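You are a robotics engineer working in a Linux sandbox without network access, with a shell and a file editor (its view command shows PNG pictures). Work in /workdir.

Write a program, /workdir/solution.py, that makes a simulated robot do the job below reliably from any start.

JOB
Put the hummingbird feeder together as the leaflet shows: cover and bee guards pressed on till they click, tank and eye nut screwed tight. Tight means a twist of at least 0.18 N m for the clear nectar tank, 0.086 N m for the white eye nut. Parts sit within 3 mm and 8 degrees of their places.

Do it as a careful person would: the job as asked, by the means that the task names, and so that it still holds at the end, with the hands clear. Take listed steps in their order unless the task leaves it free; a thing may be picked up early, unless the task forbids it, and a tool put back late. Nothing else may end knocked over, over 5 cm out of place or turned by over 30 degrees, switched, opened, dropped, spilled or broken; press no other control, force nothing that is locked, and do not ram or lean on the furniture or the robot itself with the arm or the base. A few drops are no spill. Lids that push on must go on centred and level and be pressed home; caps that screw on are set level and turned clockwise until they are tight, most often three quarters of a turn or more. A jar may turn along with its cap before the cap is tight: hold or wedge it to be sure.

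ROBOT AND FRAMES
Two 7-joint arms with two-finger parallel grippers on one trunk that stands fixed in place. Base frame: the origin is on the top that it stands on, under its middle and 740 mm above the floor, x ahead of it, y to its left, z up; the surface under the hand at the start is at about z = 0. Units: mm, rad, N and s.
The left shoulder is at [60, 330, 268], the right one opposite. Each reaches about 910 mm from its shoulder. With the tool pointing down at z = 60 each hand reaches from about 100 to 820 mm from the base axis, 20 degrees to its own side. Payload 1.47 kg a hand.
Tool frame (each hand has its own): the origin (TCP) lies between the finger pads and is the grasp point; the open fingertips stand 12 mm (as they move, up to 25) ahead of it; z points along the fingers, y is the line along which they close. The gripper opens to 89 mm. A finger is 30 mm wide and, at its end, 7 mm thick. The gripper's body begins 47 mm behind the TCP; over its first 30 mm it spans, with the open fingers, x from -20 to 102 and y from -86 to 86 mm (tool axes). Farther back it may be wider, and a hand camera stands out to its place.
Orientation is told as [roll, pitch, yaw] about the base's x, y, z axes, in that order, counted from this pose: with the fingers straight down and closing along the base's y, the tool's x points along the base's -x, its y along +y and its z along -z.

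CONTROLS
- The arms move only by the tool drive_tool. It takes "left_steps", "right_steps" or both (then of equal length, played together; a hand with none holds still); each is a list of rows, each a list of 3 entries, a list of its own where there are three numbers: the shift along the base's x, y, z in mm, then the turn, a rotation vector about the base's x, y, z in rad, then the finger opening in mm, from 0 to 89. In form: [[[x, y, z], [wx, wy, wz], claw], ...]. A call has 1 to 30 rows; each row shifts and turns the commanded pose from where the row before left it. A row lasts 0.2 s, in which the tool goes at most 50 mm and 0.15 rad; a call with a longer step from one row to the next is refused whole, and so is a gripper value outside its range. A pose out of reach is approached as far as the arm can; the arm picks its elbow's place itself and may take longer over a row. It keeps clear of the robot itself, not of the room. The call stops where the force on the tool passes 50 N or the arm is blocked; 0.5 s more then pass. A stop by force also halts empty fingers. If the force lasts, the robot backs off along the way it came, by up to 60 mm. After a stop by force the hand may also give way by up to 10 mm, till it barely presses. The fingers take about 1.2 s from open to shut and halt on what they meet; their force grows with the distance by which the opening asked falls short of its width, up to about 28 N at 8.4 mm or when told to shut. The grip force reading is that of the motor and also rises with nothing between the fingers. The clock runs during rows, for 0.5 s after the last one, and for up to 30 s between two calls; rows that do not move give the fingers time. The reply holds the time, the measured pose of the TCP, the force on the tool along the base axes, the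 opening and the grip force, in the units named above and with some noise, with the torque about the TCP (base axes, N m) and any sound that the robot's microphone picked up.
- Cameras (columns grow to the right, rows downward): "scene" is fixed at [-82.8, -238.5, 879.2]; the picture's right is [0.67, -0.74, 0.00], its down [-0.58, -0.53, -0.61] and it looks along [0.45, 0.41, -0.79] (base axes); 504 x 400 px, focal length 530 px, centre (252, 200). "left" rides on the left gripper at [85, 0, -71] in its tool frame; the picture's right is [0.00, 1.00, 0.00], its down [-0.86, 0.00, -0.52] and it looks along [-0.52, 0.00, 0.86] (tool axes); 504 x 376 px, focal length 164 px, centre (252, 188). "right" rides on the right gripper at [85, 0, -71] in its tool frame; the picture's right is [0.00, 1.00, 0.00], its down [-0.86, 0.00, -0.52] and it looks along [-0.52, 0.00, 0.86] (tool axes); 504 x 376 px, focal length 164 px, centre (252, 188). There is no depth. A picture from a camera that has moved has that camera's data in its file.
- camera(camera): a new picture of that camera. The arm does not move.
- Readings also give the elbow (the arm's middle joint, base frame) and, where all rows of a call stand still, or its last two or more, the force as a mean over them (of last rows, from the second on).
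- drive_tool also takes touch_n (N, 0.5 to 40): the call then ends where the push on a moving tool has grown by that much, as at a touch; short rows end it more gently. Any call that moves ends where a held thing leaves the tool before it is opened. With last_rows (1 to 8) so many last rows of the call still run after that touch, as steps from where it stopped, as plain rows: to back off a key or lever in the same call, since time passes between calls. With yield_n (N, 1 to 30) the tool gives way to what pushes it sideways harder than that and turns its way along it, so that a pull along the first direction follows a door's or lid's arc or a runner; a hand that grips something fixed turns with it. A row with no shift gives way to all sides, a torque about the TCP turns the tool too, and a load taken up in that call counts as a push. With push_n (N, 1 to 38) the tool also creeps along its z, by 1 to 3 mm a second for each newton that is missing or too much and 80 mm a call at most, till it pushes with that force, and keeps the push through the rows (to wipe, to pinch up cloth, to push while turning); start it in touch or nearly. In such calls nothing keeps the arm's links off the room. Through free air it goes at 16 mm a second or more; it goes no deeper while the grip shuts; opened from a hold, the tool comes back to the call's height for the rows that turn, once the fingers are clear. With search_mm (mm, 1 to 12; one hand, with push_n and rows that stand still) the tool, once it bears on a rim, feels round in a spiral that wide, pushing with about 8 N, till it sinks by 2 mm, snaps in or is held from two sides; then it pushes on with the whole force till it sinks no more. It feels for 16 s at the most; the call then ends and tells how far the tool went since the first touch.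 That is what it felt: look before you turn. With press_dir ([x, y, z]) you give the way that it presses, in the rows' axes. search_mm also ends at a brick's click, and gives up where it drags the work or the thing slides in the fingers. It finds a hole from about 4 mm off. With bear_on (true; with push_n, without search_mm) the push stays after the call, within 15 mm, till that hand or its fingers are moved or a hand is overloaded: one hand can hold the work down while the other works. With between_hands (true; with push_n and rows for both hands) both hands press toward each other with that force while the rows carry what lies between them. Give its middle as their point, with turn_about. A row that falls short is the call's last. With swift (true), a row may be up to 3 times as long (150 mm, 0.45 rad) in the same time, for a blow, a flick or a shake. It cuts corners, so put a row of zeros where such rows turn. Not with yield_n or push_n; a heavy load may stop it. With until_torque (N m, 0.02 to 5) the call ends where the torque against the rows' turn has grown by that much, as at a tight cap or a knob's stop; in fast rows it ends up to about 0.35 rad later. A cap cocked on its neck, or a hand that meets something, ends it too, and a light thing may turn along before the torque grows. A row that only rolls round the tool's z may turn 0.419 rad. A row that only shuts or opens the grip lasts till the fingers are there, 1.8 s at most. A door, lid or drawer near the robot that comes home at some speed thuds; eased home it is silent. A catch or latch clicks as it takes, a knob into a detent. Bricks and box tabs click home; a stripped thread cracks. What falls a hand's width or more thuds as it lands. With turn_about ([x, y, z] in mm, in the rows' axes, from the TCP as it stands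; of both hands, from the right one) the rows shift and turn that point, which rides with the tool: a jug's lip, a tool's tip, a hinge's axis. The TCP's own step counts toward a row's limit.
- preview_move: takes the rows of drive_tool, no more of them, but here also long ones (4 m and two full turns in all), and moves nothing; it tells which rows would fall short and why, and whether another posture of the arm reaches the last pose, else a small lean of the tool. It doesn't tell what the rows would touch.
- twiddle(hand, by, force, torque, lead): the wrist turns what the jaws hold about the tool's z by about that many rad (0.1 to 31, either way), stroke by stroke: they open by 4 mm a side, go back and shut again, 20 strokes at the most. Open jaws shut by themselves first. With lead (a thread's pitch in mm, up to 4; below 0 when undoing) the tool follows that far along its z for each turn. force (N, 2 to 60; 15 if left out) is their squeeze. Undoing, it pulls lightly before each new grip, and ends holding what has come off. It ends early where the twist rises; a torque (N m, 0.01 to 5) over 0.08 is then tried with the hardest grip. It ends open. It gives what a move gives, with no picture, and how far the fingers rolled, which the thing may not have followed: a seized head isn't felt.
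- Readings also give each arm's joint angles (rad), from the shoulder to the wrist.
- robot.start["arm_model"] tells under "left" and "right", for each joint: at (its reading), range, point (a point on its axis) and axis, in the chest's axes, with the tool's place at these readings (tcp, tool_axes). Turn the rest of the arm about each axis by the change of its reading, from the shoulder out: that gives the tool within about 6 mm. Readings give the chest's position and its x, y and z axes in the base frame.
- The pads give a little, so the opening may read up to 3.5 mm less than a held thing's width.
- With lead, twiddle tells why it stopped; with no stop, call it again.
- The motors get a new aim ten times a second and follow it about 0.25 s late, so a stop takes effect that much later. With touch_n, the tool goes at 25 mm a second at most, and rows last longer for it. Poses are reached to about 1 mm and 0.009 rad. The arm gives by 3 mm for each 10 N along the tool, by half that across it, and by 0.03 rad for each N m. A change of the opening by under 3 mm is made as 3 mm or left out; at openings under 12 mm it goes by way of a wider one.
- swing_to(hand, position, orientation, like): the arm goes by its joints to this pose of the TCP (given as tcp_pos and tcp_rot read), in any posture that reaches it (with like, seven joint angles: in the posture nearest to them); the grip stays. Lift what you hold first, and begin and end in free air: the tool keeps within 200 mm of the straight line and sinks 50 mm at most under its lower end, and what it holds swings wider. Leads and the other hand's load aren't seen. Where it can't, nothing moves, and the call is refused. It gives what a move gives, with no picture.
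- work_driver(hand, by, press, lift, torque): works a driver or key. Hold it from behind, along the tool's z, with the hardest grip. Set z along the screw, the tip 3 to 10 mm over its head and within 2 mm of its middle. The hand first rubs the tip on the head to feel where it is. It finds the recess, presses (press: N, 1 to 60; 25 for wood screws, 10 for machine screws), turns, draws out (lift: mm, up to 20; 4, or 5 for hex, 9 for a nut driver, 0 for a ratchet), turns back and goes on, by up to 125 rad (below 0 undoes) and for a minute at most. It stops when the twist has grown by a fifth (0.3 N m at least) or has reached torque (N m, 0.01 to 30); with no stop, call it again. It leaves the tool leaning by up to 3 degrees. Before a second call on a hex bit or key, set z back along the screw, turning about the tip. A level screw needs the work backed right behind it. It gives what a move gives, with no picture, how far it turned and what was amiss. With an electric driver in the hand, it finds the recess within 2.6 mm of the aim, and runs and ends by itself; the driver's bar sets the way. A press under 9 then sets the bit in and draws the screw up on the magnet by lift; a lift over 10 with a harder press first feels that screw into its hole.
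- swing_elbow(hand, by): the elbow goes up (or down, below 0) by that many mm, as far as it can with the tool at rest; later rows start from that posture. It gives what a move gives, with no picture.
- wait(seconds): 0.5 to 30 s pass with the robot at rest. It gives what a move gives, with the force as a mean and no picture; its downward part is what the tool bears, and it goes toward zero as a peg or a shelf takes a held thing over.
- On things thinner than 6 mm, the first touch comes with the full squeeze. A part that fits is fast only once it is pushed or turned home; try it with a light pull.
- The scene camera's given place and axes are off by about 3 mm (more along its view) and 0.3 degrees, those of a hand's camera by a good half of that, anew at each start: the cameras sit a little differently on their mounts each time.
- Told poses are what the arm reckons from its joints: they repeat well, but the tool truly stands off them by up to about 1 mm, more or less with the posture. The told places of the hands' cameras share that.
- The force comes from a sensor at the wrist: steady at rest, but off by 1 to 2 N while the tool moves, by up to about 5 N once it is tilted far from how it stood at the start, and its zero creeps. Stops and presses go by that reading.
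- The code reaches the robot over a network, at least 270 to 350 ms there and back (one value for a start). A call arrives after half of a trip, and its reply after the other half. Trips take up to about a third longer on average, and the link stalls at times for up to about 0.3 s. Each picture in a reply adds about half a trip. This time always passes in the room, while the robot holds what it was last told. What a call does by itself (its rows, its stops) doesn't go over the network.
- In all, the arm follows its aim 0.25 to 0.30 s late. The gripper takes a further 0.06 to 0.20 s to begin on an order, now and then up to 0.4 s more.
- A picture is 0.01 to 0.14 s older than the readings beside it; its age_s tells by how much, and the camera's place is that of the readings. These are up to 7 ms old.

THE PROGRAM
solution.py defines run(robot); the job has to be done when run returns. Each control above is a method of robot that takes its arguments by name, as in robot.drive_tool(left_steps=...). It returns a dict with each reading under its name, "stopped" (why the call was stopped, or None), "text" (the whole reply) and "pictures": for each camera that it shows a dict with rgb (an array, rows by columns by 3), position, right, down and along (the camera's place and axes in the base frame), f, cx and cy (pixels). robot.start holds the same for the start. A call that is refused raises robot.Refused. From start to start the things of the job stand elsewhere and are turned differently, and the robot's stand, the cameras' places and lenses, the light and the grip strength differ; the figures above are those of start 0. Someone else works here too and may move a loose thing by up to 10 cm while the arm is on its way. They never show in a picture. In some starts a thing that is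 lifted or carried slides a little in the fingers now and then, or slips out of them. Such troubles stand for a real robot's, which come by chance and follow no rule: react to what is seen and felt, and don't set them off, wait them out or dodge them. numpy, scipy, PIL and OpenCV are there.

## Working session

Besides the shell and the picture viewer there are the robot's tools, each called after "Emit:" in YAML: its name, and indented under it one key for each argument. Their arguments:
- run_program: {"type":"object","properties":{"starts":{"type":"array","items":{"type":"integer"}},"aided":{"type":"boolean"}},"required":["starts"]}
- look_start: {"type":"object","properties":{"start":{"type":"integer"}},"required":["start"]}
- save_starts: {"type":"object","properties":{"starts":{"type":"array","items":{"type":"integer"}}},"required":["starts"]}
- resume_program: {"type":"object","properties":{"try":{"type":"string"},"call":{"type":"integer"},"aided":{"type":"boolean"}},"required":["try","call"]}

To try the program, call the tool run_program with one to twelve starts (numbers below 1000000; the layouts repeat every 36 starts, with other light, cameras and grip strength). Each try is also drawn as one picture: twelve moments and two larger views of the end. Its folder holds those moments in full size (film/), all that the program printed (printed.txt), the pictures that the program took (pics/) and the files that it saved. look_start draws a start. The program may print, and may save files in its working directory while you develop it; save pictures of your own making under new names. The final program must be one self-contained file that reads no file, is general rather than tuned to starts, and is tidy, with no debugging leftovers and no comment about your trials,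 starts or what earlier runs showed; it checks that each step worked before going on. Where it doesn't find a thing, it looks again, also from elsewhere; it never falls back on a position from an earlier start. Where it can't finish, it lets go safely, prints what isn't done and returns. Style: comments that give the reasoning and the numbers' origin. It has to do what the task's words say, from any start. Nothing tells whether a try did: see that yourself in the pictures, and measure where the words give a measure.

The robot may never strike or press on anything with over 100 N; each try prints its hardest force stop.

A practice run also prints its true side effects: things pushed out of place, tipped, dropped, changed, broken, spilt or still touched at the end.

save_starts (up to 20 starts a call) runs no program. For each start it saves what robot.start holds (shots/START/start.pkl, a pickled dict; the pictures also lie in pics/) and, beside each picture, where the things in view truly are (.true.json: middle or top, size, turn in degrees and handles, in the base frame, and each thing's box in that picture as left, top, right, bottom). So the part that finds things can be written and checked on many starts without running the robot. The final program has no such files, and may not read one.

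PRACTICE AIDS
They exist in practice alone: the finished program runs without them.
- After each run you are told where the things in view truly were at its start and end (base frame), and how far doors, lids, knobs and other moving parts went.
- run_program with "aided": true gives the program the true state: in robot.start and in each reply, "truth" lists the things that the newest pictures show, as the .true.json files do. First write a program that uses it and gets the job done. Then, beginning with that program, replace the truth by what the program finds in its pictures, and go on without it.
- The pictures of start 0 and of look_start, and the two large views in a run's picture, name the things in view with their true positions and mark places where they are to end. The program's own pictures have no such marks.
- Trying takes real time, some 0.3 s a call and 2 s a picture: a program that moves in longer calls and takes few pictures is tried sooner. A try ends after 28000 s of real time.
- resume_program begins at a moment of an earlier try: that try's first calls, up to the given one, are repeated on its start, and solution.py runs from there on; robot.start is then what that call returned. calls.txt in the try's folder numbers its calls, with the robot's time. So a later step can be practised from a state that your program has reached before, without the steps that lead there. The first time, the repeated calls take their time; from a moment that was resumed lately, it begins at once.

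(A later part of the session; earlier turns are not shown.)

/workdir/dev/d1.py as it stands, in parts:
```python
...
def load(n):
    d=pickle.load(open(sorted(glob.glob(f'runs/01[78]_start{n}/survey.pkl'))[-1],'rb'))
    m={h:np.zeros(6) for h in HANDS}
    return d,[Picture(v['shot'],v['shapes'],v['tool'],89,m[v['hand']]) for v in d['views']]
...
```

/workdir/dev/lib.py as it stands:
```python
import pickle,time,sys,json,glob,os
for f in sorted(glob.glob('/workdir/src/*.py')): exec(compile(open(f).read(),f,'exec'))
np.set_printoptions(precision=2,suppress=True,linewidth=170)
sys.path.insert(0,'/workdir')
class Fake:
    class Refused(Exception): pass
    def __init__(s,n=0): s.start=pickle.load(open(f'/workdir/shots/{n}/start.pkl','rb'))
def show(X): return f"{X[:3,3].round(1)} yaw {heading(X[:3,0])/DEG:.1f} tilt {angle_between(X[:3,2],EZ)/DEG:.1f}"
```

```bash
cd /workdir && cat src/40_vision*
```

```text
# ======================================================================================
# Seeing. Things are found by their colour and outline and then measured by fitting their
# model's edges to the pictures.
# ======================================================================================

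# For each colour, a mix of red, green and blue that is high on it and low on all else nearby.
CONTRAST = {"red": (1, -1, 0), "green": (-1, 1, 0), "yellow": (0, 1, -1), "white": (0, 0, 1),
            "wood": (1.5, 0, -0.5), "paper": (1, 0, -1)}
GRID = 4        # px: what hides the table is worked out on a grid this coarse
SQUARE = np.ones((2, 2), np.uint8)


def ramp(x, zero_at, one_at):
    return np.clip((x - zero_at) / (one_at - zero_at), 0, 1)


def sample(image, uv, mode=cv2.INTER_LINEAR):
    """The image at the pixel positions uv (rows, columns, 2); 0 outside it."""
    uv = np.clip(uv, -1e4, 1e4).astype(np.float32)
    return cv2.remap(image, uv[..., 0], uv[..., 1], mode)


class Picture:
    """A picture with the place of its camera. mount: the error of a hand camera's seat (shift
    and turn, tool axes), shared by all its pictures so that a calibration reaches them all."""

    def __init__(self, shot, robot_shapes, tool=None, opening=89.0, mount=None):
        self.rgb = np.asarray(shot["rgb"], np.float32)
        self.size = np.array(self.rgb.shape[1::-1])
        self.f, self.centre = shot["f"], np.array([shot["cx"], shot["cy"]]) - 0.5
        axes = np.array([shot["right"], shot["down"], shot["along"]], float).T
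        self.told = pose(shot["position"], Rotation.from_matrix(axes).as_matrix())
        self.tool, self.mount, self.robot_shapes = tool, mount, robot_shapes
        self.own = []       # the hand in front of its own camera
        if tool is not None:
            boxes = np.r_[finger_boxes(opening), HAND_BOXES[:3]]
            self.own = [(Mesh([box(*b) for b in boxes]), tool)]
        self.cache = {}
        self.place()

    def place(self):
        self.eye, self.axes = self.told[:3, 3], self.told[:3, :3]
        if self.tool is not None:
            R = self.tool[:3, :3]
            self.eye, self.axes = self.eye + R @ self.mount[:3], rot(R @ self.mount[3:]) @ self.axes

    def in_hand(self):
        """The same picture with the tool's frame for the base frame."""
        twin, back = copy.copy(self), inv(self.tool)
        twin.eye, twin.axes = apply(back, self.eye), back[:3, :3] @ self.axes
        twin.own = [(self.own[0][0], np.eye(4))]
        return twin

    def project(self, points):
        q = (points - self.eye) @ self.axes
        return q[..., :2] / np.maximum(q[..., 2:], 1e-3) * self.f + self.centre

    def rays(self, uv):
        flat = (np.asarray(uv, float) - self.centre) / self.f
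        return np.concatenate([flat, np.ones_like(flat[..., :1])], -1) @ self.axes.T

    def on_plane(self, uv, z):
        rays = self.rays(uv)
        return self.eye + rays * (z - self.eye[2]) / np.minimum(rays[..., 2:], -1e-6)

    def contains(self, uv, border=3):
        return ((uv > border) & (uv < self.size - 1 - border)).all(-1)

    def depth(self, mesh, X, rays):
        return mesh.depth(apply(inv(X), self.eye), rays @ X[:3, :3])

    def kept(self, key, make):
        if key not in self.cache:
            self.cache[key] = make()
        return self.cache[key]

    def contrast(self, colour):
        mix = CONTRAST.get(colour, (1 / 3, 1 / 3, 1 / 3))
        return self.kept(("contrast", colour), lambda: self.rgb @ np.array(mix, np.float32))

    def open_view(self, leaflet=None):
        """1 where the picture looks down past the robot (and the leaflet), else 0."""
        def make():
            u, v = np.meshgrid(*(np.arange(GRID / 2, n, GRID) for n in self.size))
            rays = self.rays(np.stack([u, v], -1)).reshape(-1, 3)
            rays /= np.linalg.norm(rays, axis=1)[:, None]
            hidden = rays[:, 2] > -0.2
            for mesh, X in self.own + ([] if leaflet is None else [(LEAFLET.mesh, leaflet)]):
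                hidden |= np.isfinite(self.depth(mesh, X, rays))
            for a, b, radius in self.robot_shapes:
                for ball in np.linspace(a, b, 2 + int(norm(b - a) / 35)) - self.eye:
                    if norm(ball) > radius + 15:
                        hidden |= rays @ ball > math.sqrt(ball @ ball - radius ** 2)
            hidden = cv2.dilate(hidden.reshape(u.shape).astype(np.uint8), np.ones((3, 3), np.uint8))
            return 1 - cv2.resize(hidden, tuple(map(int, self.size)),
                                  interpolation=cv2.INTER_NEAREST).astype(np.float32)
        return self.kept(("open", None if leaflet is None else leaflet.tobytes()), make)

    def tones(self):
        """log(red / green), log(green / blue) and log(blue), each less that of the grey table,
        which takes out the camera's exposure and colour cast. The last is scaled up where the
        picture is so bright that white can't rise as far over the table as it usually does."""
        def make():
            rgb = cv2.GaussianBlur(self.rgb, (0, 0), 0.6) + 6
            some = rgb[::3, ::3][self.open_view()[::3, ::3] > 0]
            grey = some[(some.min(1) > 0.75 * some.max(1)) & (some.max(1) < 215)]
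            table = np.median(grey, 0) if len(grey) > 200 else np.full(3, 100, np.float32)
            r, g, b = cv2.split(np.log(rgb / table))
            return r - g, g - b, b * max(1.0, 0.55 / math.log(261 / table[2]))
        return self.kept("tones", make)

    def share(self, colour):
        """How far each pixel has that colour, 0 to 1. The bounds lie between the tones measured
        on the things: white (0, 0.05, 0.8), wood (0.1, 0.26, 0.4), yellow (0.2, 1.0, -0.8), green
        (-0.55, 0.45, -0.6), red (over 1, about 0) and the table (0, 0, -0.3 to 0.2)."""
        def make():
            a, b, light = self.tones()
            if colour == "red":
                return ramp(a, 0.5, 0.85) * ramp(b, 0.65, 0.45)
            if colour == "green":
                return ramp(a, -0.12, -0.26) * ramp(b, 0.0, 0.12)
            if colour == "yellow":
                return ramp(b, 0.4, 0.65) * ramp(a, 0.6, 0.45) * ramp(a, -0.12, 0.0)
            if colour == "white":
                return ramp(light, 0.22, 0.45) * ramp(np.abs(a), 0.25, 0.15) * ramp(a + b, 0.25, 0.16)
            if colour == "wood":        # in a bright picture its top is burnt out to white
                return np.maximum(ramp(self.rgb[..., 1], 235, 250), ramp(a + b, 0.14, 0.24)
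                                  * ramp(a, 0.6, 0.45) * ramp(a, -0.1, -0.04) * ramp(b, 0.7, 0.5))
            if colour == "paper":
                return (ramp(a + b, 0.1, 0.18) * ramp(a, 0.5, 0.35) * ramp(a, 0.0, 0.04)
                        * ramp(b, 0.45, 0.35))
            return ramp(np.abs(a), 0.16, 0.1) * ramp(np.abs(b), 0.18, 0.12) * ramp(light, 0.5, 0.35)
        return self.kept(("share", colour), make)

    def silhouette(self, things, grow):
        """1 where the things' outlines, grown by so many px, cover the picture."""
        mask = np.zeros(self.rgb.shape[:2], np.uint8)
        for thing in things:
            for solid in thing.kind.solids:
                points = apply(thing.X, solid.reshape(-1, 3))
                if ((points - self.eye) @ self.axes[:, 2]).min() > 5:
                    uv = np.clip(self.project(points), -3000, 3000).round().astype(np.int32)
                    cv2.fillConvexPoly(mask, cv2.convexHull(uv), 1)
        return cv2.dilate(mask, np.ones((2 * grow + 1,) * 2, np.uint8)).astype(np.float32)


def model_edges(kind, X, picture, hiders, creases):
    """Points on the edges that the picture should show: places, pixels, outward normals in the
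    picture, and which of them lie on the thing's outline."""
    mesh = kind.mesh
    front = (mesh.normals * (mesh.quads[:, 0] - apply(inv(X), picture.eye))).sum(1) < 0
    first, second = front[mesh.sides].T
    chosen = np.nonzero((first != second) | (first & second & mesh.sharp & creases))[0]
    ends = apply(X, mesh.ends[chosen])
    uv = picture.project(ends)
    seen = picture.contains(uv, -200).all(1)
    chosen, ends, along = chosen[seen], ends[seen], (uv[:, 1] - uv[:, 0])[seen]
    if not len(chosen):
        return np.zeros((0, 3)), np.zeros((0, 2)), np.zeros((0, 2)), np.zeros(0, bool)
    length = np.linalg.norm(along, axis=1) + 1e-9
    run = np.cumsum(length)
    at = np.arange(0.5, run[-1], max(1.5, run[-1] / 600))
    k = np.searchsorted(run, at)
    t = ((run[k] - at) / length[k])[:, None]
    points = ends[k, 0] * t + ends[k, 1] * (1 - t)
    normals = along[k, ::-1] * (-1, 1) / (length[k] * np.where(first[chosen[k]], 1, -1))[:, None]
    uv, rays = picture.project(points), points - picture.eye
    keep = picture.contains(uv)
    limit = 1 - 0.4 / np.linalg.norm(rays, axis=1)
    for other_mesh, Y in [(mesh, X)] + picture.own + hiders:
        keep[keep] = picture.depth(other_mesh, Y, rays[keep]) > limit[keep]
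    points, uv, normals = points[keep], uv[keep], normals[keep]
    outline = np.isinf(picture.depth(mesh, X, picture.rays(uv + 1.2 * normals)))
    keep = outline | creases
    return points[keep], uv[keep], normals[keep], outline[keep]


def picture_edges(picture, colour, uv, normals, outline, reach):
    """How far along each normal the nearest strong edge lies (px), and how much it counts.

    On the outline the thing's colour must fall off outward; inside, any step in brightness does."""
    steps = np.arange(-reach - 0.75, reach + 0.8, 0.25)
    line = uv[:, None] + normals[:, None] * steps[None, :, None]
    tint, light = (sample(picture.contrast(c), line, cv2.INTER_CUBIC) for c in (colour, None))
    fall = np.where(outline[:, None], tint[:, :-6] - tint[:, 6:],
                    np.abs(light[:, :-6] - light[:, 6:]))
    steps = steps[3:-3]
    peak = np.zeros(fall.shape, bool)
    peak[:, 1:-1] = (fall[:, 1:-1] >= fall[:, :-2]) & (fall[:, 1:-1] > fall[:, 2:])
    nearness = np.exp(-0.5 * (steps / np.where(outline, reach, 1.2)[:, None]) ** 2)
    j = np.clip(np.argmax(fall * peak * nearness, 1), 1, len(steps) - 2)
    row = np.arange(len(j))
    y0, y1, y2 = fall[row, j - 1], fall[row, j] * peak[row, j], fall[row, j + 1]
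    offset = steps[j] + 0.25 * np.clip(0.5 * (y0 - y2) / np.minimum(y0 - 2 * y1 + y2, -1e-6), -1, 1)
    usual = max(float(np.median(y1[outline])) if outline.any() else 0.0, 10.0)
    return offset, np.where(outline, ramp(y1, max(3.0, 0.15 * usual), usual), ramp(y1, 8, 30))


MOUNT_SPREAD = np.array([2, 2, 2, 0.004, 0.004, 0.004])     # of a hand camera's seat, as told


def fit(kind, X, pictures, spread=(20, 20, 20, 0.5, 0.5, 0.5), reaches=(5, 3, 2, 1.5), axes=None,
        others=(), mount=None):
    """Moves pose X till the model's edges lie on the pictures' edges (Gauss-Newton).

    spread: how far the middle and the turn may be expected to differ from X, along the given
    axes (else the base's). reaches: px searched in each round. With a mount, the camera's seat
    is fitted too. Gives the pose and the share of the outline that was found where expected."""
    start, bias, found = X, 0.0, 0.0
    frame = np.kron(np.eye(2), np.eye(3) if axes is None else axes)
    prior = frame @ np.diag(1 / np.square(np.asarray(spread, float))) @ frame.T
    middle = apply(X, kind.middle)
    hiders = [(t.kind.mesh, t.X) for t in others
              if norm(t.middle - middle) < t.kind.radius + kind.radius + 40]
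    for reach in reaches:
        terms = []
        for picture in pictures:
            points, uv, normals, outline = model_edges(kind, X, picture, hiders,
                                                       kind.creases and reach <= 2)
            if outline.sum() >= 8:
                offset, weight = picture_edges(picture, kind.colour, uv, normals, outline, reach)
                terms.append((picture, apply(inv(X), points), uv + normals * offset[:, None],
                              normals, outline, weight))
        if not terms:
            return X, 0.0
        for _ in range(3):
            # The unknowns: the pose (6), how much blur swells the outline (1), the mount (6).
            middle = apply(X, kind.middle)
            H, g = np.zeros((13, 13)), np.zeros(13)
            H[:6, :6], H[6, 6], H[7:, 7:] = prior, 1 / 0.15 ** 2, np.diag(MOUNT_SPREAD ** -2.0)
            g[:6] = prior @ np.r_[middle - apply(start, kind.middle),
                                  rotvec(X[:3, :3] @ start[:3, :3].T)]
            g[6] = H[6, 6] * bias
            if mount is not None:
                g[7:] = H[7:, 7:] @ mount
            hits = []
            for picture, local, edge, normals, outline, weight in terms:
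                points = apply(X, local)
                q = (points - picture.eye) @ picture.axes
                miss = ((picture.project(points) - edge) * normals).sum(1) + bias * outline
                slope = (np.c_[normals, -(normals * q[:, :2]).sum(1) / q[:, 2]]
                         * picture.f / q[:, 2:]) @ picture.axes.T
                J = np.c_[slope, np.cross(points - middle, slope), outline, np.zeros((len(q), 6))]
                if mount is not None:
                    R = picture.tool[:3, :3]
                    J[:, 7:] = -np.c_[slope @ R, np.cross(points - picture.eye, slope) @ R]
                # Neighbouring points err alike: a picture counts as 40 points good to 0.3 px.
                w = weight / (1 + (miss / (0.35 * reach)) ** 2) * min(1, 40 / len(q)) / 0.3 ** 2
                H += J.T @ (J * w[:, None])
                g += J.T @ (miss * w)
                hits.append(((np.abs(miss) < 1.0) & (weight > 0))[outline])
            step = -np.linalg.solve(H, g)
            X, bias = shifted(turned(X, step[3:6], middle), step[:3]), bias + step[6]
            if mount is not None:
                mount += step[7:]
                for picture in pictures:
                    picture.place()
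            found = float(np.concatenate(hits).mean())
    return X, found


def match(kind, guesses, near, reach, views):
    """Slides each guessed pose up to reach mm over the table and scores its outline against the
    pixels of its colour (overlap over union, nearby). views: (picture, mask of usable pixels).
    Gives (score, pose) at each guess's best place, the best first."""
    cell, z = kind.cell, near[2]
    slide = int(round(reach / cell))
    clouds = np.array([apply(X, kind.fine) for X in guesses])
    ring = np.ones((2 * round(max(4, 0.2 * min(kind.radius, 70)) / cell) + 1,) * 2, np.uint8)
    totals = np.zeros((len(guesses), 3, 2 * slide + 1, 2 * slide + 1), np.float32)
    for picture, usable in views:
        # Both the picture and the guesses are cast from the camera onto the plane at height z.
        eye = picture.eye
        scale = (eye[2] - z) / np.maximum(eye[2] - clouds[..., 2:], 0.4 * (eye[2] - z))
        cells = np.round((eye[:2] + (clouds[..., :2] - eye[:2]) * scale - near[:2]) / cell).astype(int)
        half = int(np.abs(cells).max()) + len(ring) // 2 + 1
        ticks = np.arange(-half - slide, half + slide + 1) * cell
        x, y = np.meshgrid(near[0] + ticks, near[1] + ticks)
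        uv = picture.project(np.stack([x, y, np.full(x.shape, z)], -1))
        known = sample(usable, uv)
        colour = sample(picture.share(kind.colour), uv) * known
        for total, spots in zip(totals, cells + half):
            shape = np.zeros((2 * half + 1,) * 2, np.float32)
            shape[spots[:, 1], spots[:, 0]] = 1
            shape = cv2.erode(cv2.dilate(shape, SQUARE, anchor=(0, 0)), SQUARE, anchor=(1, 1))
            total += np.array([cv2.matchTemplate(image, template, cv2.TM_CCORR) for image, template in
                               ((colour, shape), (known, shape),
                                (colour, cv2.dilate(shape, ring) - shape))]) / shape.sum()
    both, seen, beside = totals.transpose(1, 0, 2, 3)
    # Of an outline that is mostly hidden, the hidden part counts against it.
    scores = both / (np.maximum(seen, 0.6 * len(views)) + beside)
    out = []
    for X, score in zip(guesses, scores):
        j, i = np.unravel_index(score.argmax(), score.shape)
        out.append((float(score[j, i]), shifted(X, np.array([i - slide, j - slide, 0]) * cell)))
    return sorted(out, key=lambda pair: -pair[0])


def guesses_for(kind, near, lies=None):
    """Its poses at that place, for each way of lying and in yaw steps that move its ends little."""
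    out = []
    for d in kind.lies if lies is None else lies:
        fold = kind.fold if abs(d[2]) > 0.999 else 1
        count = math.ceil((24 if kind.radius < 40 else 60) / fold) if fold else 1
        out += [kind.lying(d, 2 * PI * k / (count * max(fold, 1)), near) for k in range(count)]
    return out


def find_leaflet(pictures):
    """The pose at which the most paper is seen on the leaflet's face, with none beside it and the
    table before it; None where there is no such pose."""
    y, s = (a.ravel() for a in np.meshgrid(np.linspace(-195, 195, 9), np.linspace(12, 286, 7)))
    face = apply(LEAFLET_FACE, np.c_[0 * y, y, s])
    s = np.linspace(20, 280, 5)
    round_it = apply(LEAFLET_FACE, np.r_[np.c_[0 * s, 0 * s - 235, s], np.c_[0 * s, 0 * s + 235, s],
                                         np.c_[0 * s, s * 1.4 - 210, 0 * s + 325]])
    before = np.c_[np.full(9, -25.0), np.linspace(-195, 195, 9), np.zeros(9)]
    maps = []
    for p in pictures:
        paper, seen = np.maximum(p.share("paper"), 0.4 * p.share("red")), p.open_view()
        maps.append([cv2.blur(m * seen, (5, 5)) for m in
                     (paper - 0.4, -paper, 1.5 * (p.share("table") - 0.6))])

    def scores(places, yaw):
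        total = 0
        for picture, three in zip(pictures, maps):
            for points, image in zip((face, round_it, before), three):
                world = places[:, None] + points @ rot(EZ * yaw).T
                total = total + sample(image, picture.project(world)).sum(1)
        return total

    def best(centre, span, step, yaws):
        x, y = (a.ravel() for a in np.meshgrid(*[np.arange(-span, span + 1, step)] * 2))
        places = centre + np.c_[x, y, 0 * x]
        table = np.array([scores(places, yaw) for yaw in yaws])
        i, j = np.unravel_index(table.argmax(), table.shape)
        return table[i, j], places[j], yaws[i]

    _, place, yaw = best(np.array([400.0, 0, 0]), 700, 35, np.arange(-PI, PI, 12 * DEG))
    _, place, yaw = best(place, 60, 10, yaw + np.arange(-15, 16, 3) * DEG)
    score, place, yaw = best(place, 12, 3, yaw + np.arange(-3, 4) * DEG)
    if score < 8:
        return None
    return fit(LEAFLET, pose(place, rot(EZ * yaw)), pictures, (8, 8, 0.1, 1e-3, 1e-3, 0.04),
               (8, 5, 3))[0]
```

```bash
cd /workdir && cat dev/log.py dev/r1.py dev/replay.py dev/s.py dev/l.sh dev/ed.py; cat dev/self4.py; ls runs dev
```

```text
import time, pickle, traceback
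np.set_printoptions(precision=2,suppress=True,linewidth=170)
def swivel(arm,q):
    e,w,T=arm.frames(q); d=unit(w-arm.shoulder); up=unit(EZ-d*d[2]); v=e-arm.shoulder; v=v-d*(v@d)
    return math.atan2(v@np.cross(d,up),v@up)
LOG=open('log.txt','w'); NOTES=open('notes.txt','w'); NC=[0]; T0=time.time(); REC=open('record.pkl','wb')
def pack(r):
    r=dict(r); r['pictures']={k:dict(v,rgb=cv2.imencode('.png',np.asarray(v['rgb']))[1]) for k,v in (r.get('pictures') or {}).items()}; return r
_call=Rig.call
def call(self,control,**k):
    t=time.time()
    if NC[0]==0: pickle.dump(pack(self.robot.start),REC)
    try: raw=getattr(self.robot,control)(**k)
    except self.robot.Refused as e:
        NC[0]+=1; pickle.dump((control,str(e)),REC); print(NC[0],control,'REFUSED',e,file=LOG); raise
    pickle.dump((control,pack(raw)),REC); REC.flush()
    class Once:
        def __getattr__(s,n): return lambda **k: raw
    robot,self.robot=self.robot,Once()
    try: r=_call(self,control,**k)
    finally: self.robot=robot
    NC[0]+=1
    hs=[h for h in HANDS if h+'_steps' in k or k.get('hand')==h or k.get('camera')==h] or [h for h in HANDS if self.asked[h]<89][:1]
    for h in hs:
        extra=[l.replace('the force on the tool changed by as much as was asked','touch').split('; the commanded')[0][:200] for l in r['text'].split('\n') if not any(w in l for w in('tcp_','contact_force','ft_torque','opening:','finger_force','joint angles','_elbow','chest','clock','mean force','joints allow'))]
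        opts={a:b for a,b in k.items() if not a.endswith('_steps') and a not in('hand','camera','press_dir')}
        if control in('camera','preview_move'): print(NC[0],control[:3],h[0],[e for e in extra if e not in('taken','every row is in reach')] or '',file=LOG)
        else: print(NC[0],control[:3],h[0],len(k.get(h+'_steps',[])),opts or '','p',r[h+'_tcp_pos'],'r',np.array(r[h+'_tcp_rot']),'F',r[h+'_contact_force'],'Tz',r[h+'_ft_torque'][2],'op',r[h+'_opening'],'sw',round(swivel(self.arms[h],r[h+'_joint angles'])/DEG),'q7',r[h+'_joint angles'][6],extra or '',file=LOG)
    LOG.flush(); return r
Rig.call=call
def show(X): return f"{X[:3,3].round(1)} yaw {heading(X[:3,0])/DEG:.1f} tilt {angle_between(X[:3,2],EZ)/DEG:.1f}"
def fmt(w):
    if isinstance(w,np.ndarray) and w.shape==(4,4): return show(w)
    if isinstance(w,Plan): return f"{w.hand} {type(w.goal).__name__} cost {w.cost:.2f} w {w.width} lean {lean_of(w.pick)/DEG:.0f}>{lean_of(w.rest@w.G)/DEG:.0f} to {w.rest[:3,3].round()}"
    if isinstance(w,(float,np.floating)): return f"{w:.2f}"
    return str(w)
def note(self,*words):
    for f in (NOTES,LOG): print(f'#{NC[0]} {time.time()-T0:.0f}s',*map(fmt,words),file=f); f.flush()
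Watcher.note=note
def spy(cls,name,after):
    f=getattr(cls,name)
    def g(self,*a,**k):
        r=f(self,*a,**k); after(self,r,*a); return r
    setattr(cls,name,g)
spy(Watcher,'survey',lambda s,r,*a:note(s,'survey',[k.name for k in s.scene.missing()],' '.join(f"{t.kind.name.split()[-1][:3]}{t.kind.lie_of(t.X)[0]}:{t.rating:.2f}" for t in s.scene.things if t.kind is not BOWL)))
spy(Watcher,'inspect',lambda s,r,h,t,*a:note(s,'inspect',t.kind.name,r,t.X,getattr(t,'marks',''),len(s.scene.things)))
_T=Trouble.__init__
def _ti(self,*a): _T(self,*a); note(None,'TROUBLE',*a)
Trouble.__init__=_ti

PICS=[]
spy(Rig,'picture',lambda s,r,*a:(PICS.append(r),setattr(r,'call',NC[0]),len(PICS)>24 and PICS.pop(0)))
class Pk(pickle.Pickler):
    def persistent_id(s,o): return o.name if isinstance(o,Kind) else None
class Up(pickle.Unpickler):
    def persistent_load(s,n): return next(k for k in KINDS+[BOWL] if k.name==n)
def save_state(b):
    def T(t): return None if t is None else dict(t.__dict__)
    d={k:v for k,v in b.__dict__.items() if k not in('rig','scene','feeder','load')}
    Pk(open(f'state_{NC[0]}.pkl','wb')).dump((d,{k:v for k,v in b.scene.__dict__.items() if k not in('things','log')},[T(t) for t in b.scene.things],
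        None if b.feeder is None else b.scene.things.index(b.feeder),b.rig.mounts,b.rig.asked,b.rig.reply|{'pictures':{}}))
def load_state(b,path):
    d,sc,things,fi,mounts,asked,reply=Up(open(path,'rb')).load()
    b.__dict__.update(d); b.scene.__dict__.update(sc); b.scene.things=[]
    for t in things: x=Thing(t['kind'],t['X']); x.__dict__.update(t); b.scene.things.append(x)
    b.feeder=None if fi is None else b.scene.things[fi]; b.rig.mounts,b.rig.asked=mounts,asked; b.rig.reply.update(reply)
_adv=Builder.advance
def adv(self,step):
    save_state(self); note(self,'=====',step.kind.name,'try',self.tries); return _adv(self,step)
Builder.advance=adv
def run(robot):
    if RESUME:
        import types
        start=pickle.load(open(RESUME.rsplit('/',1)[0]+'/record.pkl','rb'))
        robot.start.update({k:v for k,v in start.items() if k not in robot.start})
    b=Builder(robot)
    try:
        if RESUME: load_state(b,RESUME); b.tries-=1
        else: b.prepare()
        b.build()
        note(b,'END',b.next_step() and b.next_step().kind.name,b.doubts); print('END',b.next_step() and b.next_step().kind.name,b.doubts)
    except Exception: traceback.print_exc(file=LOG); LOG.flush(); print(traceback.format_exc()[-600:])
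# python3 dev/replay.py RUN_DIR [stop_call] : replays recorded replies through the present src; leaves b (Builder)
import os,sys,pickle,glob,cv2
sys.path.insert(0,'/workdir')
RUN=os.path.abspath(sys.argv[1]); STOP=int(sys.argv[2]) if len(sys.argv)>2 else 10**9
os.makedirs('/tmp/rp',exist_ok=True); os.chdir('/tmp/rp')
for f in sorted(glob.glob('/workdir/src/*.py'))+['/workdir/dev/log.py']: exec(compile(open(f).read(),f,'exec'))
class End(BaseException): pass
def unpack(r):
    r=dict(r); r['pictures']={k:dict(v,rgb=cv2.imdecode(v['rgb'],1)) for k,v in r['pictures'].items()}; return r
class Replay:
    class Refused(Exception): pass
    def __init__(s): s.f=open(RUN+'/record.pkl','rb'); s.start=unpack(pickle.load(s.f)); s.n=0
    def __getattr__(s,name):
        def f(**k):
            if s.n>=STOP: raise End('stop')
            try: c,r=pickle.load(s.f)
            except EOFError: raise End('eof')
            s.n+=1
            if c!=name: raise End(f'diverged at {s.n}: {name} vs {c}')
            if isinstance(r,str): raise s.Refused(r)
            return unpack(r)
        return f
b=Builder(Replay())
try:
    if os.environ.get('ST'): load_state(b,'/workdir/'+os.environ['ST']); b.tries-=1
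    else: b.prepare()
    b.build()
except End as e: print('replay ended:',e); TB=sys.exc_info()[2]
except Exception: traceback.print_exc(); TB=sys.exc_info()[2]
os.chdir('/workdir')
def frame(name):
    tb=TB; out=None
    while tb:
        if tb.tb_frame.f_code.co_name==name: out=tb.tb_frame.f_locals
        tb=tb.tb_next
    return out
def overlay(pics,items,path='v/a.png',size=400,zoom=1.3):
    tiles=[]; h=size//2
    for p in pics:
        kind,X=items[0]; c=p.project(apply(X,kind.middle)); d=(apply(X,kind.middle)-p.eye)@p.axes[:,2]; s=h/(max(kind.radius,22)/d*p.f*zoom)
        M=np.array([[s,0,h-s*c[0]],[0,s,h-s*c[1]]]); im=cv2.warpAffine(p.rgb,M,(size,size),flags=cv2.INTER_CUBIC); im=(np.clip(im/255,0,1)**.7*255).astype(np.uint8)
        for kind,X in items:
            _,uv,_,o=model_edges(kind,X,p,[],kind.creases)
            for (u,v),oo in zip(uv*s+M[:,2],o):
                if 0<=u<size-1 and 0<=v<size-1: im[int(v+.5),int(u+.5)]=(0,255,255) if oo else (255,0,255)
        tiles.append(im)
    im=np.concatenate(tiles,1)[...,::-1]
    if path: cv2.imwrite(path,im)
    return im
if len(sys.argv)>3: exec(sys.argv[3])
# summary of runs: python3 dev/s.py 028 029 ...
import sys,glob,re
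for a in sys.argv[1:]:
  for d in sorted(glob.glob(f'/workdir/runs/{a}*')):
    try: L=open(d+'/notes.txt').read().split('\n')
    except Exception: continue
    out=[]
    for l in L:
        m=re.match(r'#(\d+) (\d+)s (.*)',l)
        if not m: continue
        n,t,w=m.groups()
        if w.startswith('====='): p=w.split(); out.append(f"{p[-3][:3]}{p[-1] if p[-1]!='1' else ''}@{n}")
        elif w.startswith('TROUBLE'): out.append('!'+w[8:60]+'!')
        elif w.startswith('SLIP'): out.append('SLIP')
        elif w.startswith('after search'): out.append('srch')
        elif w.startswith('survey'): out.append('S'+w[7:w.index(']')+1].replace("'",''))
        elif w.startswith('END'): out.append(f'{w} @{n} {t}s')
    print(d.split('/')[-1],' '.join(out))
#!/bin/sh
# dev/l.sh RUN from to : log lines
awk -v a=$2 -v b=$3 '{n=$1; sub("#","",n); if (n+0>=a && n+0<=b) print}' /workdir/runs/$1/log.txt | sed 's/would fall short//; s/left hand/L/g; s/right hand/R/g' | cut -c1-${4:-200}
def sub(p,old,new,cnt=1):
    s=open(p).read(); assert old in s,(p,old); open(p,'w').write(s.replace(old,new,cnt))
def between(p,a,b,new):
    s=open(p).read(); i=s.index(a); j=s.index(b,i) if b else len(s); open(p,'w').write(s[:i]+new+s[j:])
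G,PA,RO,V,SC,RI,P,M,L,J=('/workdir/src/'+n+'.py' for n in '10_geom 20_parts 30_robot 40_vision 45_scene 50_rig 60_plan 70_move 75_look 80_job'.split())
import pickle,numpy as np,sys,collections
np.set_printoptions(precision=0,suppress=True,linewidth=170)
T,F,lab,what,why,FR,Q=pickle.load(open('/tmp/self2.pkl','rb')); n=len(T)
MIR=float(sys.argv[1])
def stat(p): X=np.tile(np.eye(4),(n,1,1)); X[:,:3,3]=p; return X
mirror=np.diag([1,MIR,1,1.])
FRAME=dict(tool=T,l6=F[:,3],l4=F[:,2],foot=stat((60,330,0)),l1=F[:,0],l3=F[:,1],mast=stat((0,0,0)),ofoot=stat((60,-330,0))@mirror,ol1=np.tile(FR[0]@mirror,(n,1,1)),ol3=np.tile(FR[1]@mirror,(n,1,1)))
S=dict(tool=[(0,45,-5,25),(0,-45,-5,25),(0,45,-50,30),(0,-45,-50,30),(0,0,-100,50),(88,0,-75,22),(-40,0,-105,25),(0,0,-160,45),(0,0,-230,45)],
 l6=[(0,0,0,50),(-40,40,0,40),(-40,-40,0,40)],l4=[(-77,0,170,45),(-77,40,260,45),(-77,-40,260,45),(-77,40,340,40),(-77,-40,340,40)],
 foot=[(0,0,0,70),(0,0,70,60),(0,0,140,60),(-70,0,35,40)],l1=[(0,0,-60,60),(0,0,0,60),(0,60,0,55),(0,-60,0,55)],l3=[(0,50,80,55),(0,-50,80,55),(0,0,160,60)],
 mast=[(-5,0,0,55),(-15,0,50,50),(-25,0,100,40),(-45,0,170,30),(-55,0,240,30),(-65,0,310,30),(-75,0,380,30),(-85,0,450,30),(-95,0,520,30)])
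S={k:np.array(v,float) for k,v in S.items()}; S0={k:v.copy() for k,v in S.items()}; S['m']=np.array([[0,0,0,10.]]); S0['m']=S['m'].copy()
MOV=['tool','l6','l4']; STA=['foot','l1','l3','mast','ofoot','ol1','ol3']
def world(k):
    s=S[k[1:] if k[0]=='o' else k]; X=FRAME[k]
    return np.einsum('nij,kj->nki',X[:,:3,:3],s[:,:3])+X[:,None,:3,3], s[:,3]+(S['m'][0,3] if k[0]=='o' else 0)
m={k:0*v for k,v in S.items()}; v2={k:0*v for k,v in S.items()}
for it in range(900):
    A=[world(k) for k in MOV]; B=[world(k) for k in STA]
    a=np.concatenate([x[0] for x in A],1).astype('f'); ra=np.concatenate([x[1] for x in A]); b=np.concatenate([x[0] for x in B],1).astype('f'); rb=np.concatenate([x[1] for x in B])
    d=np.sqrt(np.maximum((a*a).sum(2)[:,:,None]+(b*b).sum(2)[:,None]-2*a@b.transpose(0,2,1),1)); G=d-ra[:,None]-rb
    na=[k for k in MOV for _ in S[k]]; nb=[k for k in STA for _ in S[k.lstrip('o')]]
    G[:,np.array(na)=='l4',nb.index('l3'):nb.index('mast')]=999
    soft=max(.7,6*(1-it/600)); g=G.min((1,2)); W=np.exp(-(G-g[:,None,None])/soft); W/=W.sum((1,2),keepdims=True)
    e=np.where(lab==0,g,np.minimum(g,0)); e=e/np.sqrt(25+e*e); W=(W*e[:,None,None]).astype('f'); Wd=W/d
    ga=Wd.sum(2)[...,None]*a-Wd@b; gb=Wd.sum(1)[...,None]*b-Wd.transpose(0,2,1)@a
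    gr={k:.02*(S[k]-S0[k]) for k in S}
    for names,gg,gw in((MOV,ga,W.sum((0,2))),(STA,gb,W.sum((0,1)))):
        i=0
        for k in names:
            kk=k.lstrip('o'); c=len(S[kk]); gr[kk][:,:3]+=np.einsum('nij,nki->kj',FRAME[k][:,:3,:3],gg[:,i:i+c]); gr[kk][:,3]-=gw[i:i+c]
            if k[0]=='o': gr['m'][0,3]-=gw[i:i+c].sum()
            i+=c
    for k in S:
        m[k]=.9*m[k]+.1*gr[k]; v2[k]=.99*v2[k]+.01*gr[k]**2; S[k]-=(1-it/1000)*.7*m[k]/(np.sqrt(v2[k]/(1-.99**(it+1)))+1e-6); S[k][:,3]=np.maximum(S[k][:,3],0)
for k in S: print(k,S[k].round().astype(int).tolist())
ij=G.reshape(n,-1).argmin(1); ia=[f'{k}{i}' for k in MOV for i in range(len(S[k]))]; ib=[f'{k}.{i}' for k in STA for i in range(len(S[k.lstrip("o")]))]
for w in('own','mast','other'):
    k=(what==w)&(lab==0); print(w,np.percentile(g[k],[1,5,25,50,75,95,99]),'free',np.percentile(g[(what==w)&(lab==1)],[0,1,5]))
print(collections.Counter(ia[x//len(ib)] for x in ij[lab==0]).most_common()); print(collections.Counter(ib[x%len(ib)] for x in ij[lab==0]).most_common())
pickle.dump(S,open(f'/tmp/S{MIR}.pkl','wb'))
dev:
base0.py
c1.py
c2.py
crops.py
d1.py
d2.py
d3.py
e1.py
e2.py
e3.py
e4.py
e5.py
ed.py
l.sh
lf.py
lib.py
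log.py
m1.pkl
m1.py
m2.py
m3.py
measure.py
p1.py
p2.py
r1.py
replay.py
s.py
s1.py
self1.py
self2.py
self3.py
self4.py
shapes.py
t1.py
t2.py
t3.py
t4.py
t5.py
t6.py
t7.py
x0.py
x1.py
x2.py
x3.py
x4.py
x5.py
x_self.py

runs:
002_start1
004_start0
005_start0
006_start3
007_start0
008_start0
009_start0
010_start0
011_start0
012_start0
013_start0
014_start0
015_start0
016_start0
017_start10
017_start14
017_start18
018_start0
018_start12
018_start14
018_start17
018_start2
018_start20
018_start27
018_start6
018_start7
019_start0
020_start0
021_start0
022_start0
023_start0
024_start0
025_start0
026_start0
027_start0
028_start1
028_start10
028_start12
028_start14
028_start5
028_start7
029_start0
```

```bash
cd /workdir && ls shots/1 shots/1/pics && python3 - <<'E'
import json,glob
for f in glob.glob('shots/1/pics/*scene*.true.json')+glob.glob('shots/1/*scene*.true.json'):
    d=json.load(open(f)); print(type(d))
    L=d if isinstance(d,list) else d.get('things',d)
    for t in list(L)[:30]: print(json.dumps(t)[:230])
E
cat dev/p2.py | head -50
```

```text
shots/1:
pics
start.pkl

shots/1/pics:
000_left.json
000_left.png
000_left.true.json
000_right.json
000_right.png
000_right.true.json
000_scene.json
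000_scene.png
000_scene.true.json
<class 'dict'>
{"name": "feeder basin", "centre": [425.0, -39.0, 12.0], "size": [124.0, 124.0, 24.0], "yaw": 80.0, "tilt": 0, "foot_top_z": [0.0, 24.0], "box": [232, 158, 279, 204]}
{"name": "green perch", "centre": [432.0, -220.0, 8.0], "size": [42.0, 40.0, 26.0], "yaw": 65.0, "tilt": 21, "foot_top_z": [-12.0, 27.0], "box": [313, 171, 331, 184]}
{"name": "white feeder flower", "centre": [338.0, -255.0, 6.0], "size": [32.0, 33.0, 11.0], "yaw": -161.0, "tilt": 0, "foot_top_z": [0.0, 11.0], "box": [333, 205, 345, 218]}
{"name": "green perch", "centre": [158.0, -67.0, 8.0], "size": [42.0, 40.0, 26.0], "yaw": -73.0, "tilt": 21, "foot_top_z": [-12.0, 27.0], "box": [259, 272, 278, 288]}
{"name": "white feeder flower", "centre": [507.0, -226.0, 6.0], "size": [32.0, 33.0, 11.0], "yaw": -95.0, "tilt": 0, "foot_top_z": [0.0, 11.0], "box": [318, 148, 330, 159]}
{"name": "green perch", "centre": [401.0, -329.0, 8.0], "size": [42.0, 40.0, 26.0], "yaw": 97.0, "tilt": 21, "foot_top_z": [-12.0, 27.0], "box": [355, 184, 373, 198]}
{"name": "white feeder flower", "centre": [347.0, -439.0, 6.0], "size": [32.0, 33.0, 11.0], "yaw": 104.0, "tilt": 0, "foot_top_z": [0.0, 11.0], "box": [403, 203, 416, 215]}
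{"name": "green perch", "centre": [492.0, -301.0, 8.0], "size": [42.0, 40.0, 26.0], "yaw": 33.0, "tilt": 21, "foot_top_z": [-12.0, 27.0], "box": [341, 150, 358, 165]}
{"name": "white feeder flower", "centre": [507.0, -443.0, 6.0], "size": [32.0, 33.0, 11.0], "yaw": -23.0, "tilt": 0, "foot_top_z": [0.0, 11.0], "box": [398, 148, 405, 159]}
{"name": "red rain hat", "centre": [515.0, 182.0, 15.0], "size": [124.0, 124.0, 30.0], "yaw": 154.0, "tilt": 0, "foot_top_z": [0.0, 30.0], "box": [153, 133, 194, 173]}
{"name": "green ant moat", "centre": [565.0, 312.0, 11.0], "size": [46.0, 44.0, 22.0], "yaw": -40.0, "tilt": 0, "foot_top_z": [0.0, 22.0], "box": [121, 126, 138, 144]}
{"name": "feeder cover", "centre": [163.0, 144.0, 16.0], "size": [166.0, 166.0, 31.0], "yaw": 111.0, "tilt": 0, "foot_top_z": [0.0, 31.0], "box": [149, 248, 215, 313]}
{"name": "yellow bee guard", "centre": [548.0, -334.0, 8.0], "size": [16.0, 16.0, 16.0], "yaw": -168.0, "tilt": 0, "foot_top_z": [0.0, 16.0]}
{"name": "yellow bee guard", "centre": [105.0, -201.0, 8.0], "size": [16.0, 16.0, 16.0], "yaw": 16.0, "tilt": 0, "foot_top_z": [0.0, 16.0], "box": [319, 300, 326, 307]}
{"name": "yellow bee guard", "centre": [215.0, -32.0, 8.0], "size": [16.0, 16.0, 16.0], "yaw": -149.0, "tilt": 0, "foot_top_z": [0.0, 16.0], "box": [250, 255, 257, 262]}
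{"name": "yellow bee guard", "centre": [313.0, -118.0, 8.0], "size": [16.0, 16.0, 16.0], "yaw": -125.0, "tilt": 0, "foot_top_z": [0.0, 16.0], "box": [283, 218, 289, 225]}
import glob,pickle,types
for f in sorted(glob.glob('/workdir/src/*.py')): exec(compile(open(f).read(),f,'exec'))
np.set_printoptions(precision=1,suppress=True,linewidth=170)
out,qr,model,chest=pickle.load(open('runs/022_start0/probe.pkl','rb'))
st={'arm_model':model,'chest position':chest}; arms={h:Arm(st,h) for h in HANDS}; arm=arms['left']
def balls(caps): return np.array([np.r_[p,r] for a,b,r in caps for p in np.linspace(a,b,2+int(norm(b-a)/20))])
R=arms['right']
sets={'own':balls(arm.column()+[(arm.shoulder,arm.shoulder,85.)]),'mast':balls(MAST),'oth':balls(R.column()+[(R.shoulder,R.shoulder,85.)]),'link':balls(R.capsules(qr)[:3])}
rows=[]
for mode,TA,TB,text in out:
    m=re.search(r'\(row (\d+): (.*?); short by ([\d.]+) mm and ([\d.]+)',text[0])
    if not m or m[1]!='7': continue
    T=shifted(TB,unit((TA-TB)[:3,3])*float(m[3])); q=arm.posture(T); B=hand_boxes(30)
    g={}
    for k,s in sets.items():
        d=box_distances(B,apply(inv(T),s[:,:3]))-s[:,3]
        caps=[] if q is None else [(segment_distances(a,b,s[:,:3])-s[:,3]).min()-r for a,b,r in arm.capsules(q)[2:4]]
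        g[k]=(round(d.min()),int(d.min(1).argmin()),[round(c) for c in caps])
    rows.append((m[2][-14:],mode,arm.polar(T),g,float(m[4]),q))
for r in sorted(rows,key=lambda r:(r[0],r[1])):
    ks={0:['own'],1:['oth','link'],2:['mast']}[r[1]]
    print(r[0],r[1],r[2][1:].round(1),[r[3][k] for k in ks],r[4],'' if r[5] is None else round(r[5][3],2))
```

```bash
cd /workdir && python3 - <<'E'
import json,glob,collections
for n in range(36):
    T={}
    for f in glob.glob(f'shots/{n}/pics/*.true.json'):
        d=json.load(open(f))
        if n==1 and 'scene' in f: print({k:(v if k!='things' else '') for k,v in d.items()})
        for t in d['things']: T[t['name'],tuple(t['centre'])]=t
    c=collections.Counter(k[0] for k in T)
    print(n,sum(c.values()),end='; ')
    if n in(0,1,3): print([ (t['name'],t['centre'],t['yaw'],t['tilt']) for t in T.values() if not any(w in t['name'] for w in('perch','flower','guard'))])
E
ls runs/028_start1 runs/028_start1/film | head -40; cat dev/d1.py | head -30
```

```text
0 16; [('feeder basin', [456.0, 264.0, 12.0], -98.0, 0), ('red rain hat', [375.0, 494.0, 15.0], -174.0, 0), ('green ant moat', [497.0, 514.0, 11.0], 164.0, 0), ('feeder cover', [178.0, 534.0, 16.0], 60.0, 0)]
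{'time_s': 0.0, 'things': ''}
1 16; [('feeder basin', [425.0, -39.0, 12.0], 80.0, 0), ('red rain hat', [515.0, 182.0, 15.0], 154.0, 0), ('green ant moat', [565.0, 312.0, 11.0], -40.0, 0), ('feeder cover', [163.0, 144.0, 16.0], 111.0, 0)]
2 16; 3 16; [('feeder basin', [427.0, -126.0, 12.0], 81.0, 0), ('red rain hat', [462.0, 167.0, 15.0], -20.0, 0), ('green ant moat', [170.0, 284.0, 11.0], -76.0, 0), ('feeder cover', [206.0, 122.0, 16.0], -26.0, 0), ('clear nectar tank', [459.0, 419.0, 27.0], -111.0, 90)]
4 16; 5 16; 6 16; 7 16; 8 16; 9 16; 10 16; 11 16; 12 16; 13 16; 14 16; 15 16; 16 16; 17 16; 18 16; 19 16; 20 16; 21 16; 22 16; 23 16; 24 16; 25 16; 26 16; 27 16; 28 16; 29 16; 30 16; 31 16; 32 16; 33 16; 34 16; 35 16; runs/028_start1:
calls.txt
film
film.png
log.txt
notes.txt
pics
printed.txt
record.pkl
solution.py
state_124.pkl
state_155.pkl
state_207.pkl
state_233.pkl
state_276.pkl
state_302.pkl
state_334.pkl
state_360.pkl
state_405.pkl
state_434.pkl
state_45.pkl
state_453.pkl
state_478.pkl
state_529.pkl
state_573.pkl
state_601.pkl
state_95.pkl

runs/028_start1/film:
00_0s.png
01_49s.png
02_97s.png
03_126s.png
04_177s.png
05_251s.png
06_357s.png
07_502s.png
08_712s.png
09_833s.png
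10_980s.png
exec(open('dev/lib.py').read())
def load(n):
    d=pickle.load(open(sorted(glob.glob(f'runs/01[78]_start{n}/survey.pkl'))[-1],'rb'))
    m={h:np.zeros(6) for h in HANDS}
    return d,[Picture(v['shot'],v['shapes'],v['tool'],89,m[v['hand']]) for v in d['views']]
def scene(n):
    d,pics=load(n); S=Scene(); S.leaflet=d['leaflet']; S.log=[]; S.chart_table(pics); S.update(pics,np.array([350,0,0]),900); return d,pics,S
if __name__=='__main__':
  for n in map(int,sys.argv[1:]):
    t=time.time(); d,pics,S=scene(n); print('==',n,round(time.time()-t,1),'s; missing',[k.name for k in S.missing()],len(S.things),'hints',[(c,*p[:2].round().astype(int).tolist()) for c,p in S.hints])
    out=[]
    for t in S.things:
        same=[x for x in d['truth'] if x['name'].split()[-1]==t.kind.name.split()[-1]]
        e=min([norm(np.array(x['centre'][:2])-t.middle[:2]) for x in same],default=-1)
        out.append(f"{t.kind.name.split()[-1][:3]}{t.kind.lie_of(t.X)[0]} {t.rating:.2f}"+(f" e{e:.0f}" if e>3.5 else ''))
    print(', '.join(out))
    print('  rejected',[(t.kind.name.split()[-1],round(t.rating,2),t.middle[:2].round().tolist()) for t in S.log if t.rating>.2 and min(norm(t.middle-u.middle)-u.kind.radius*.6 for u in S.things)>0])
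    pickle.dump([(t.kind.name,t.X) for t in S.things],open(f'v/things{n}.pkl','wb'))
```

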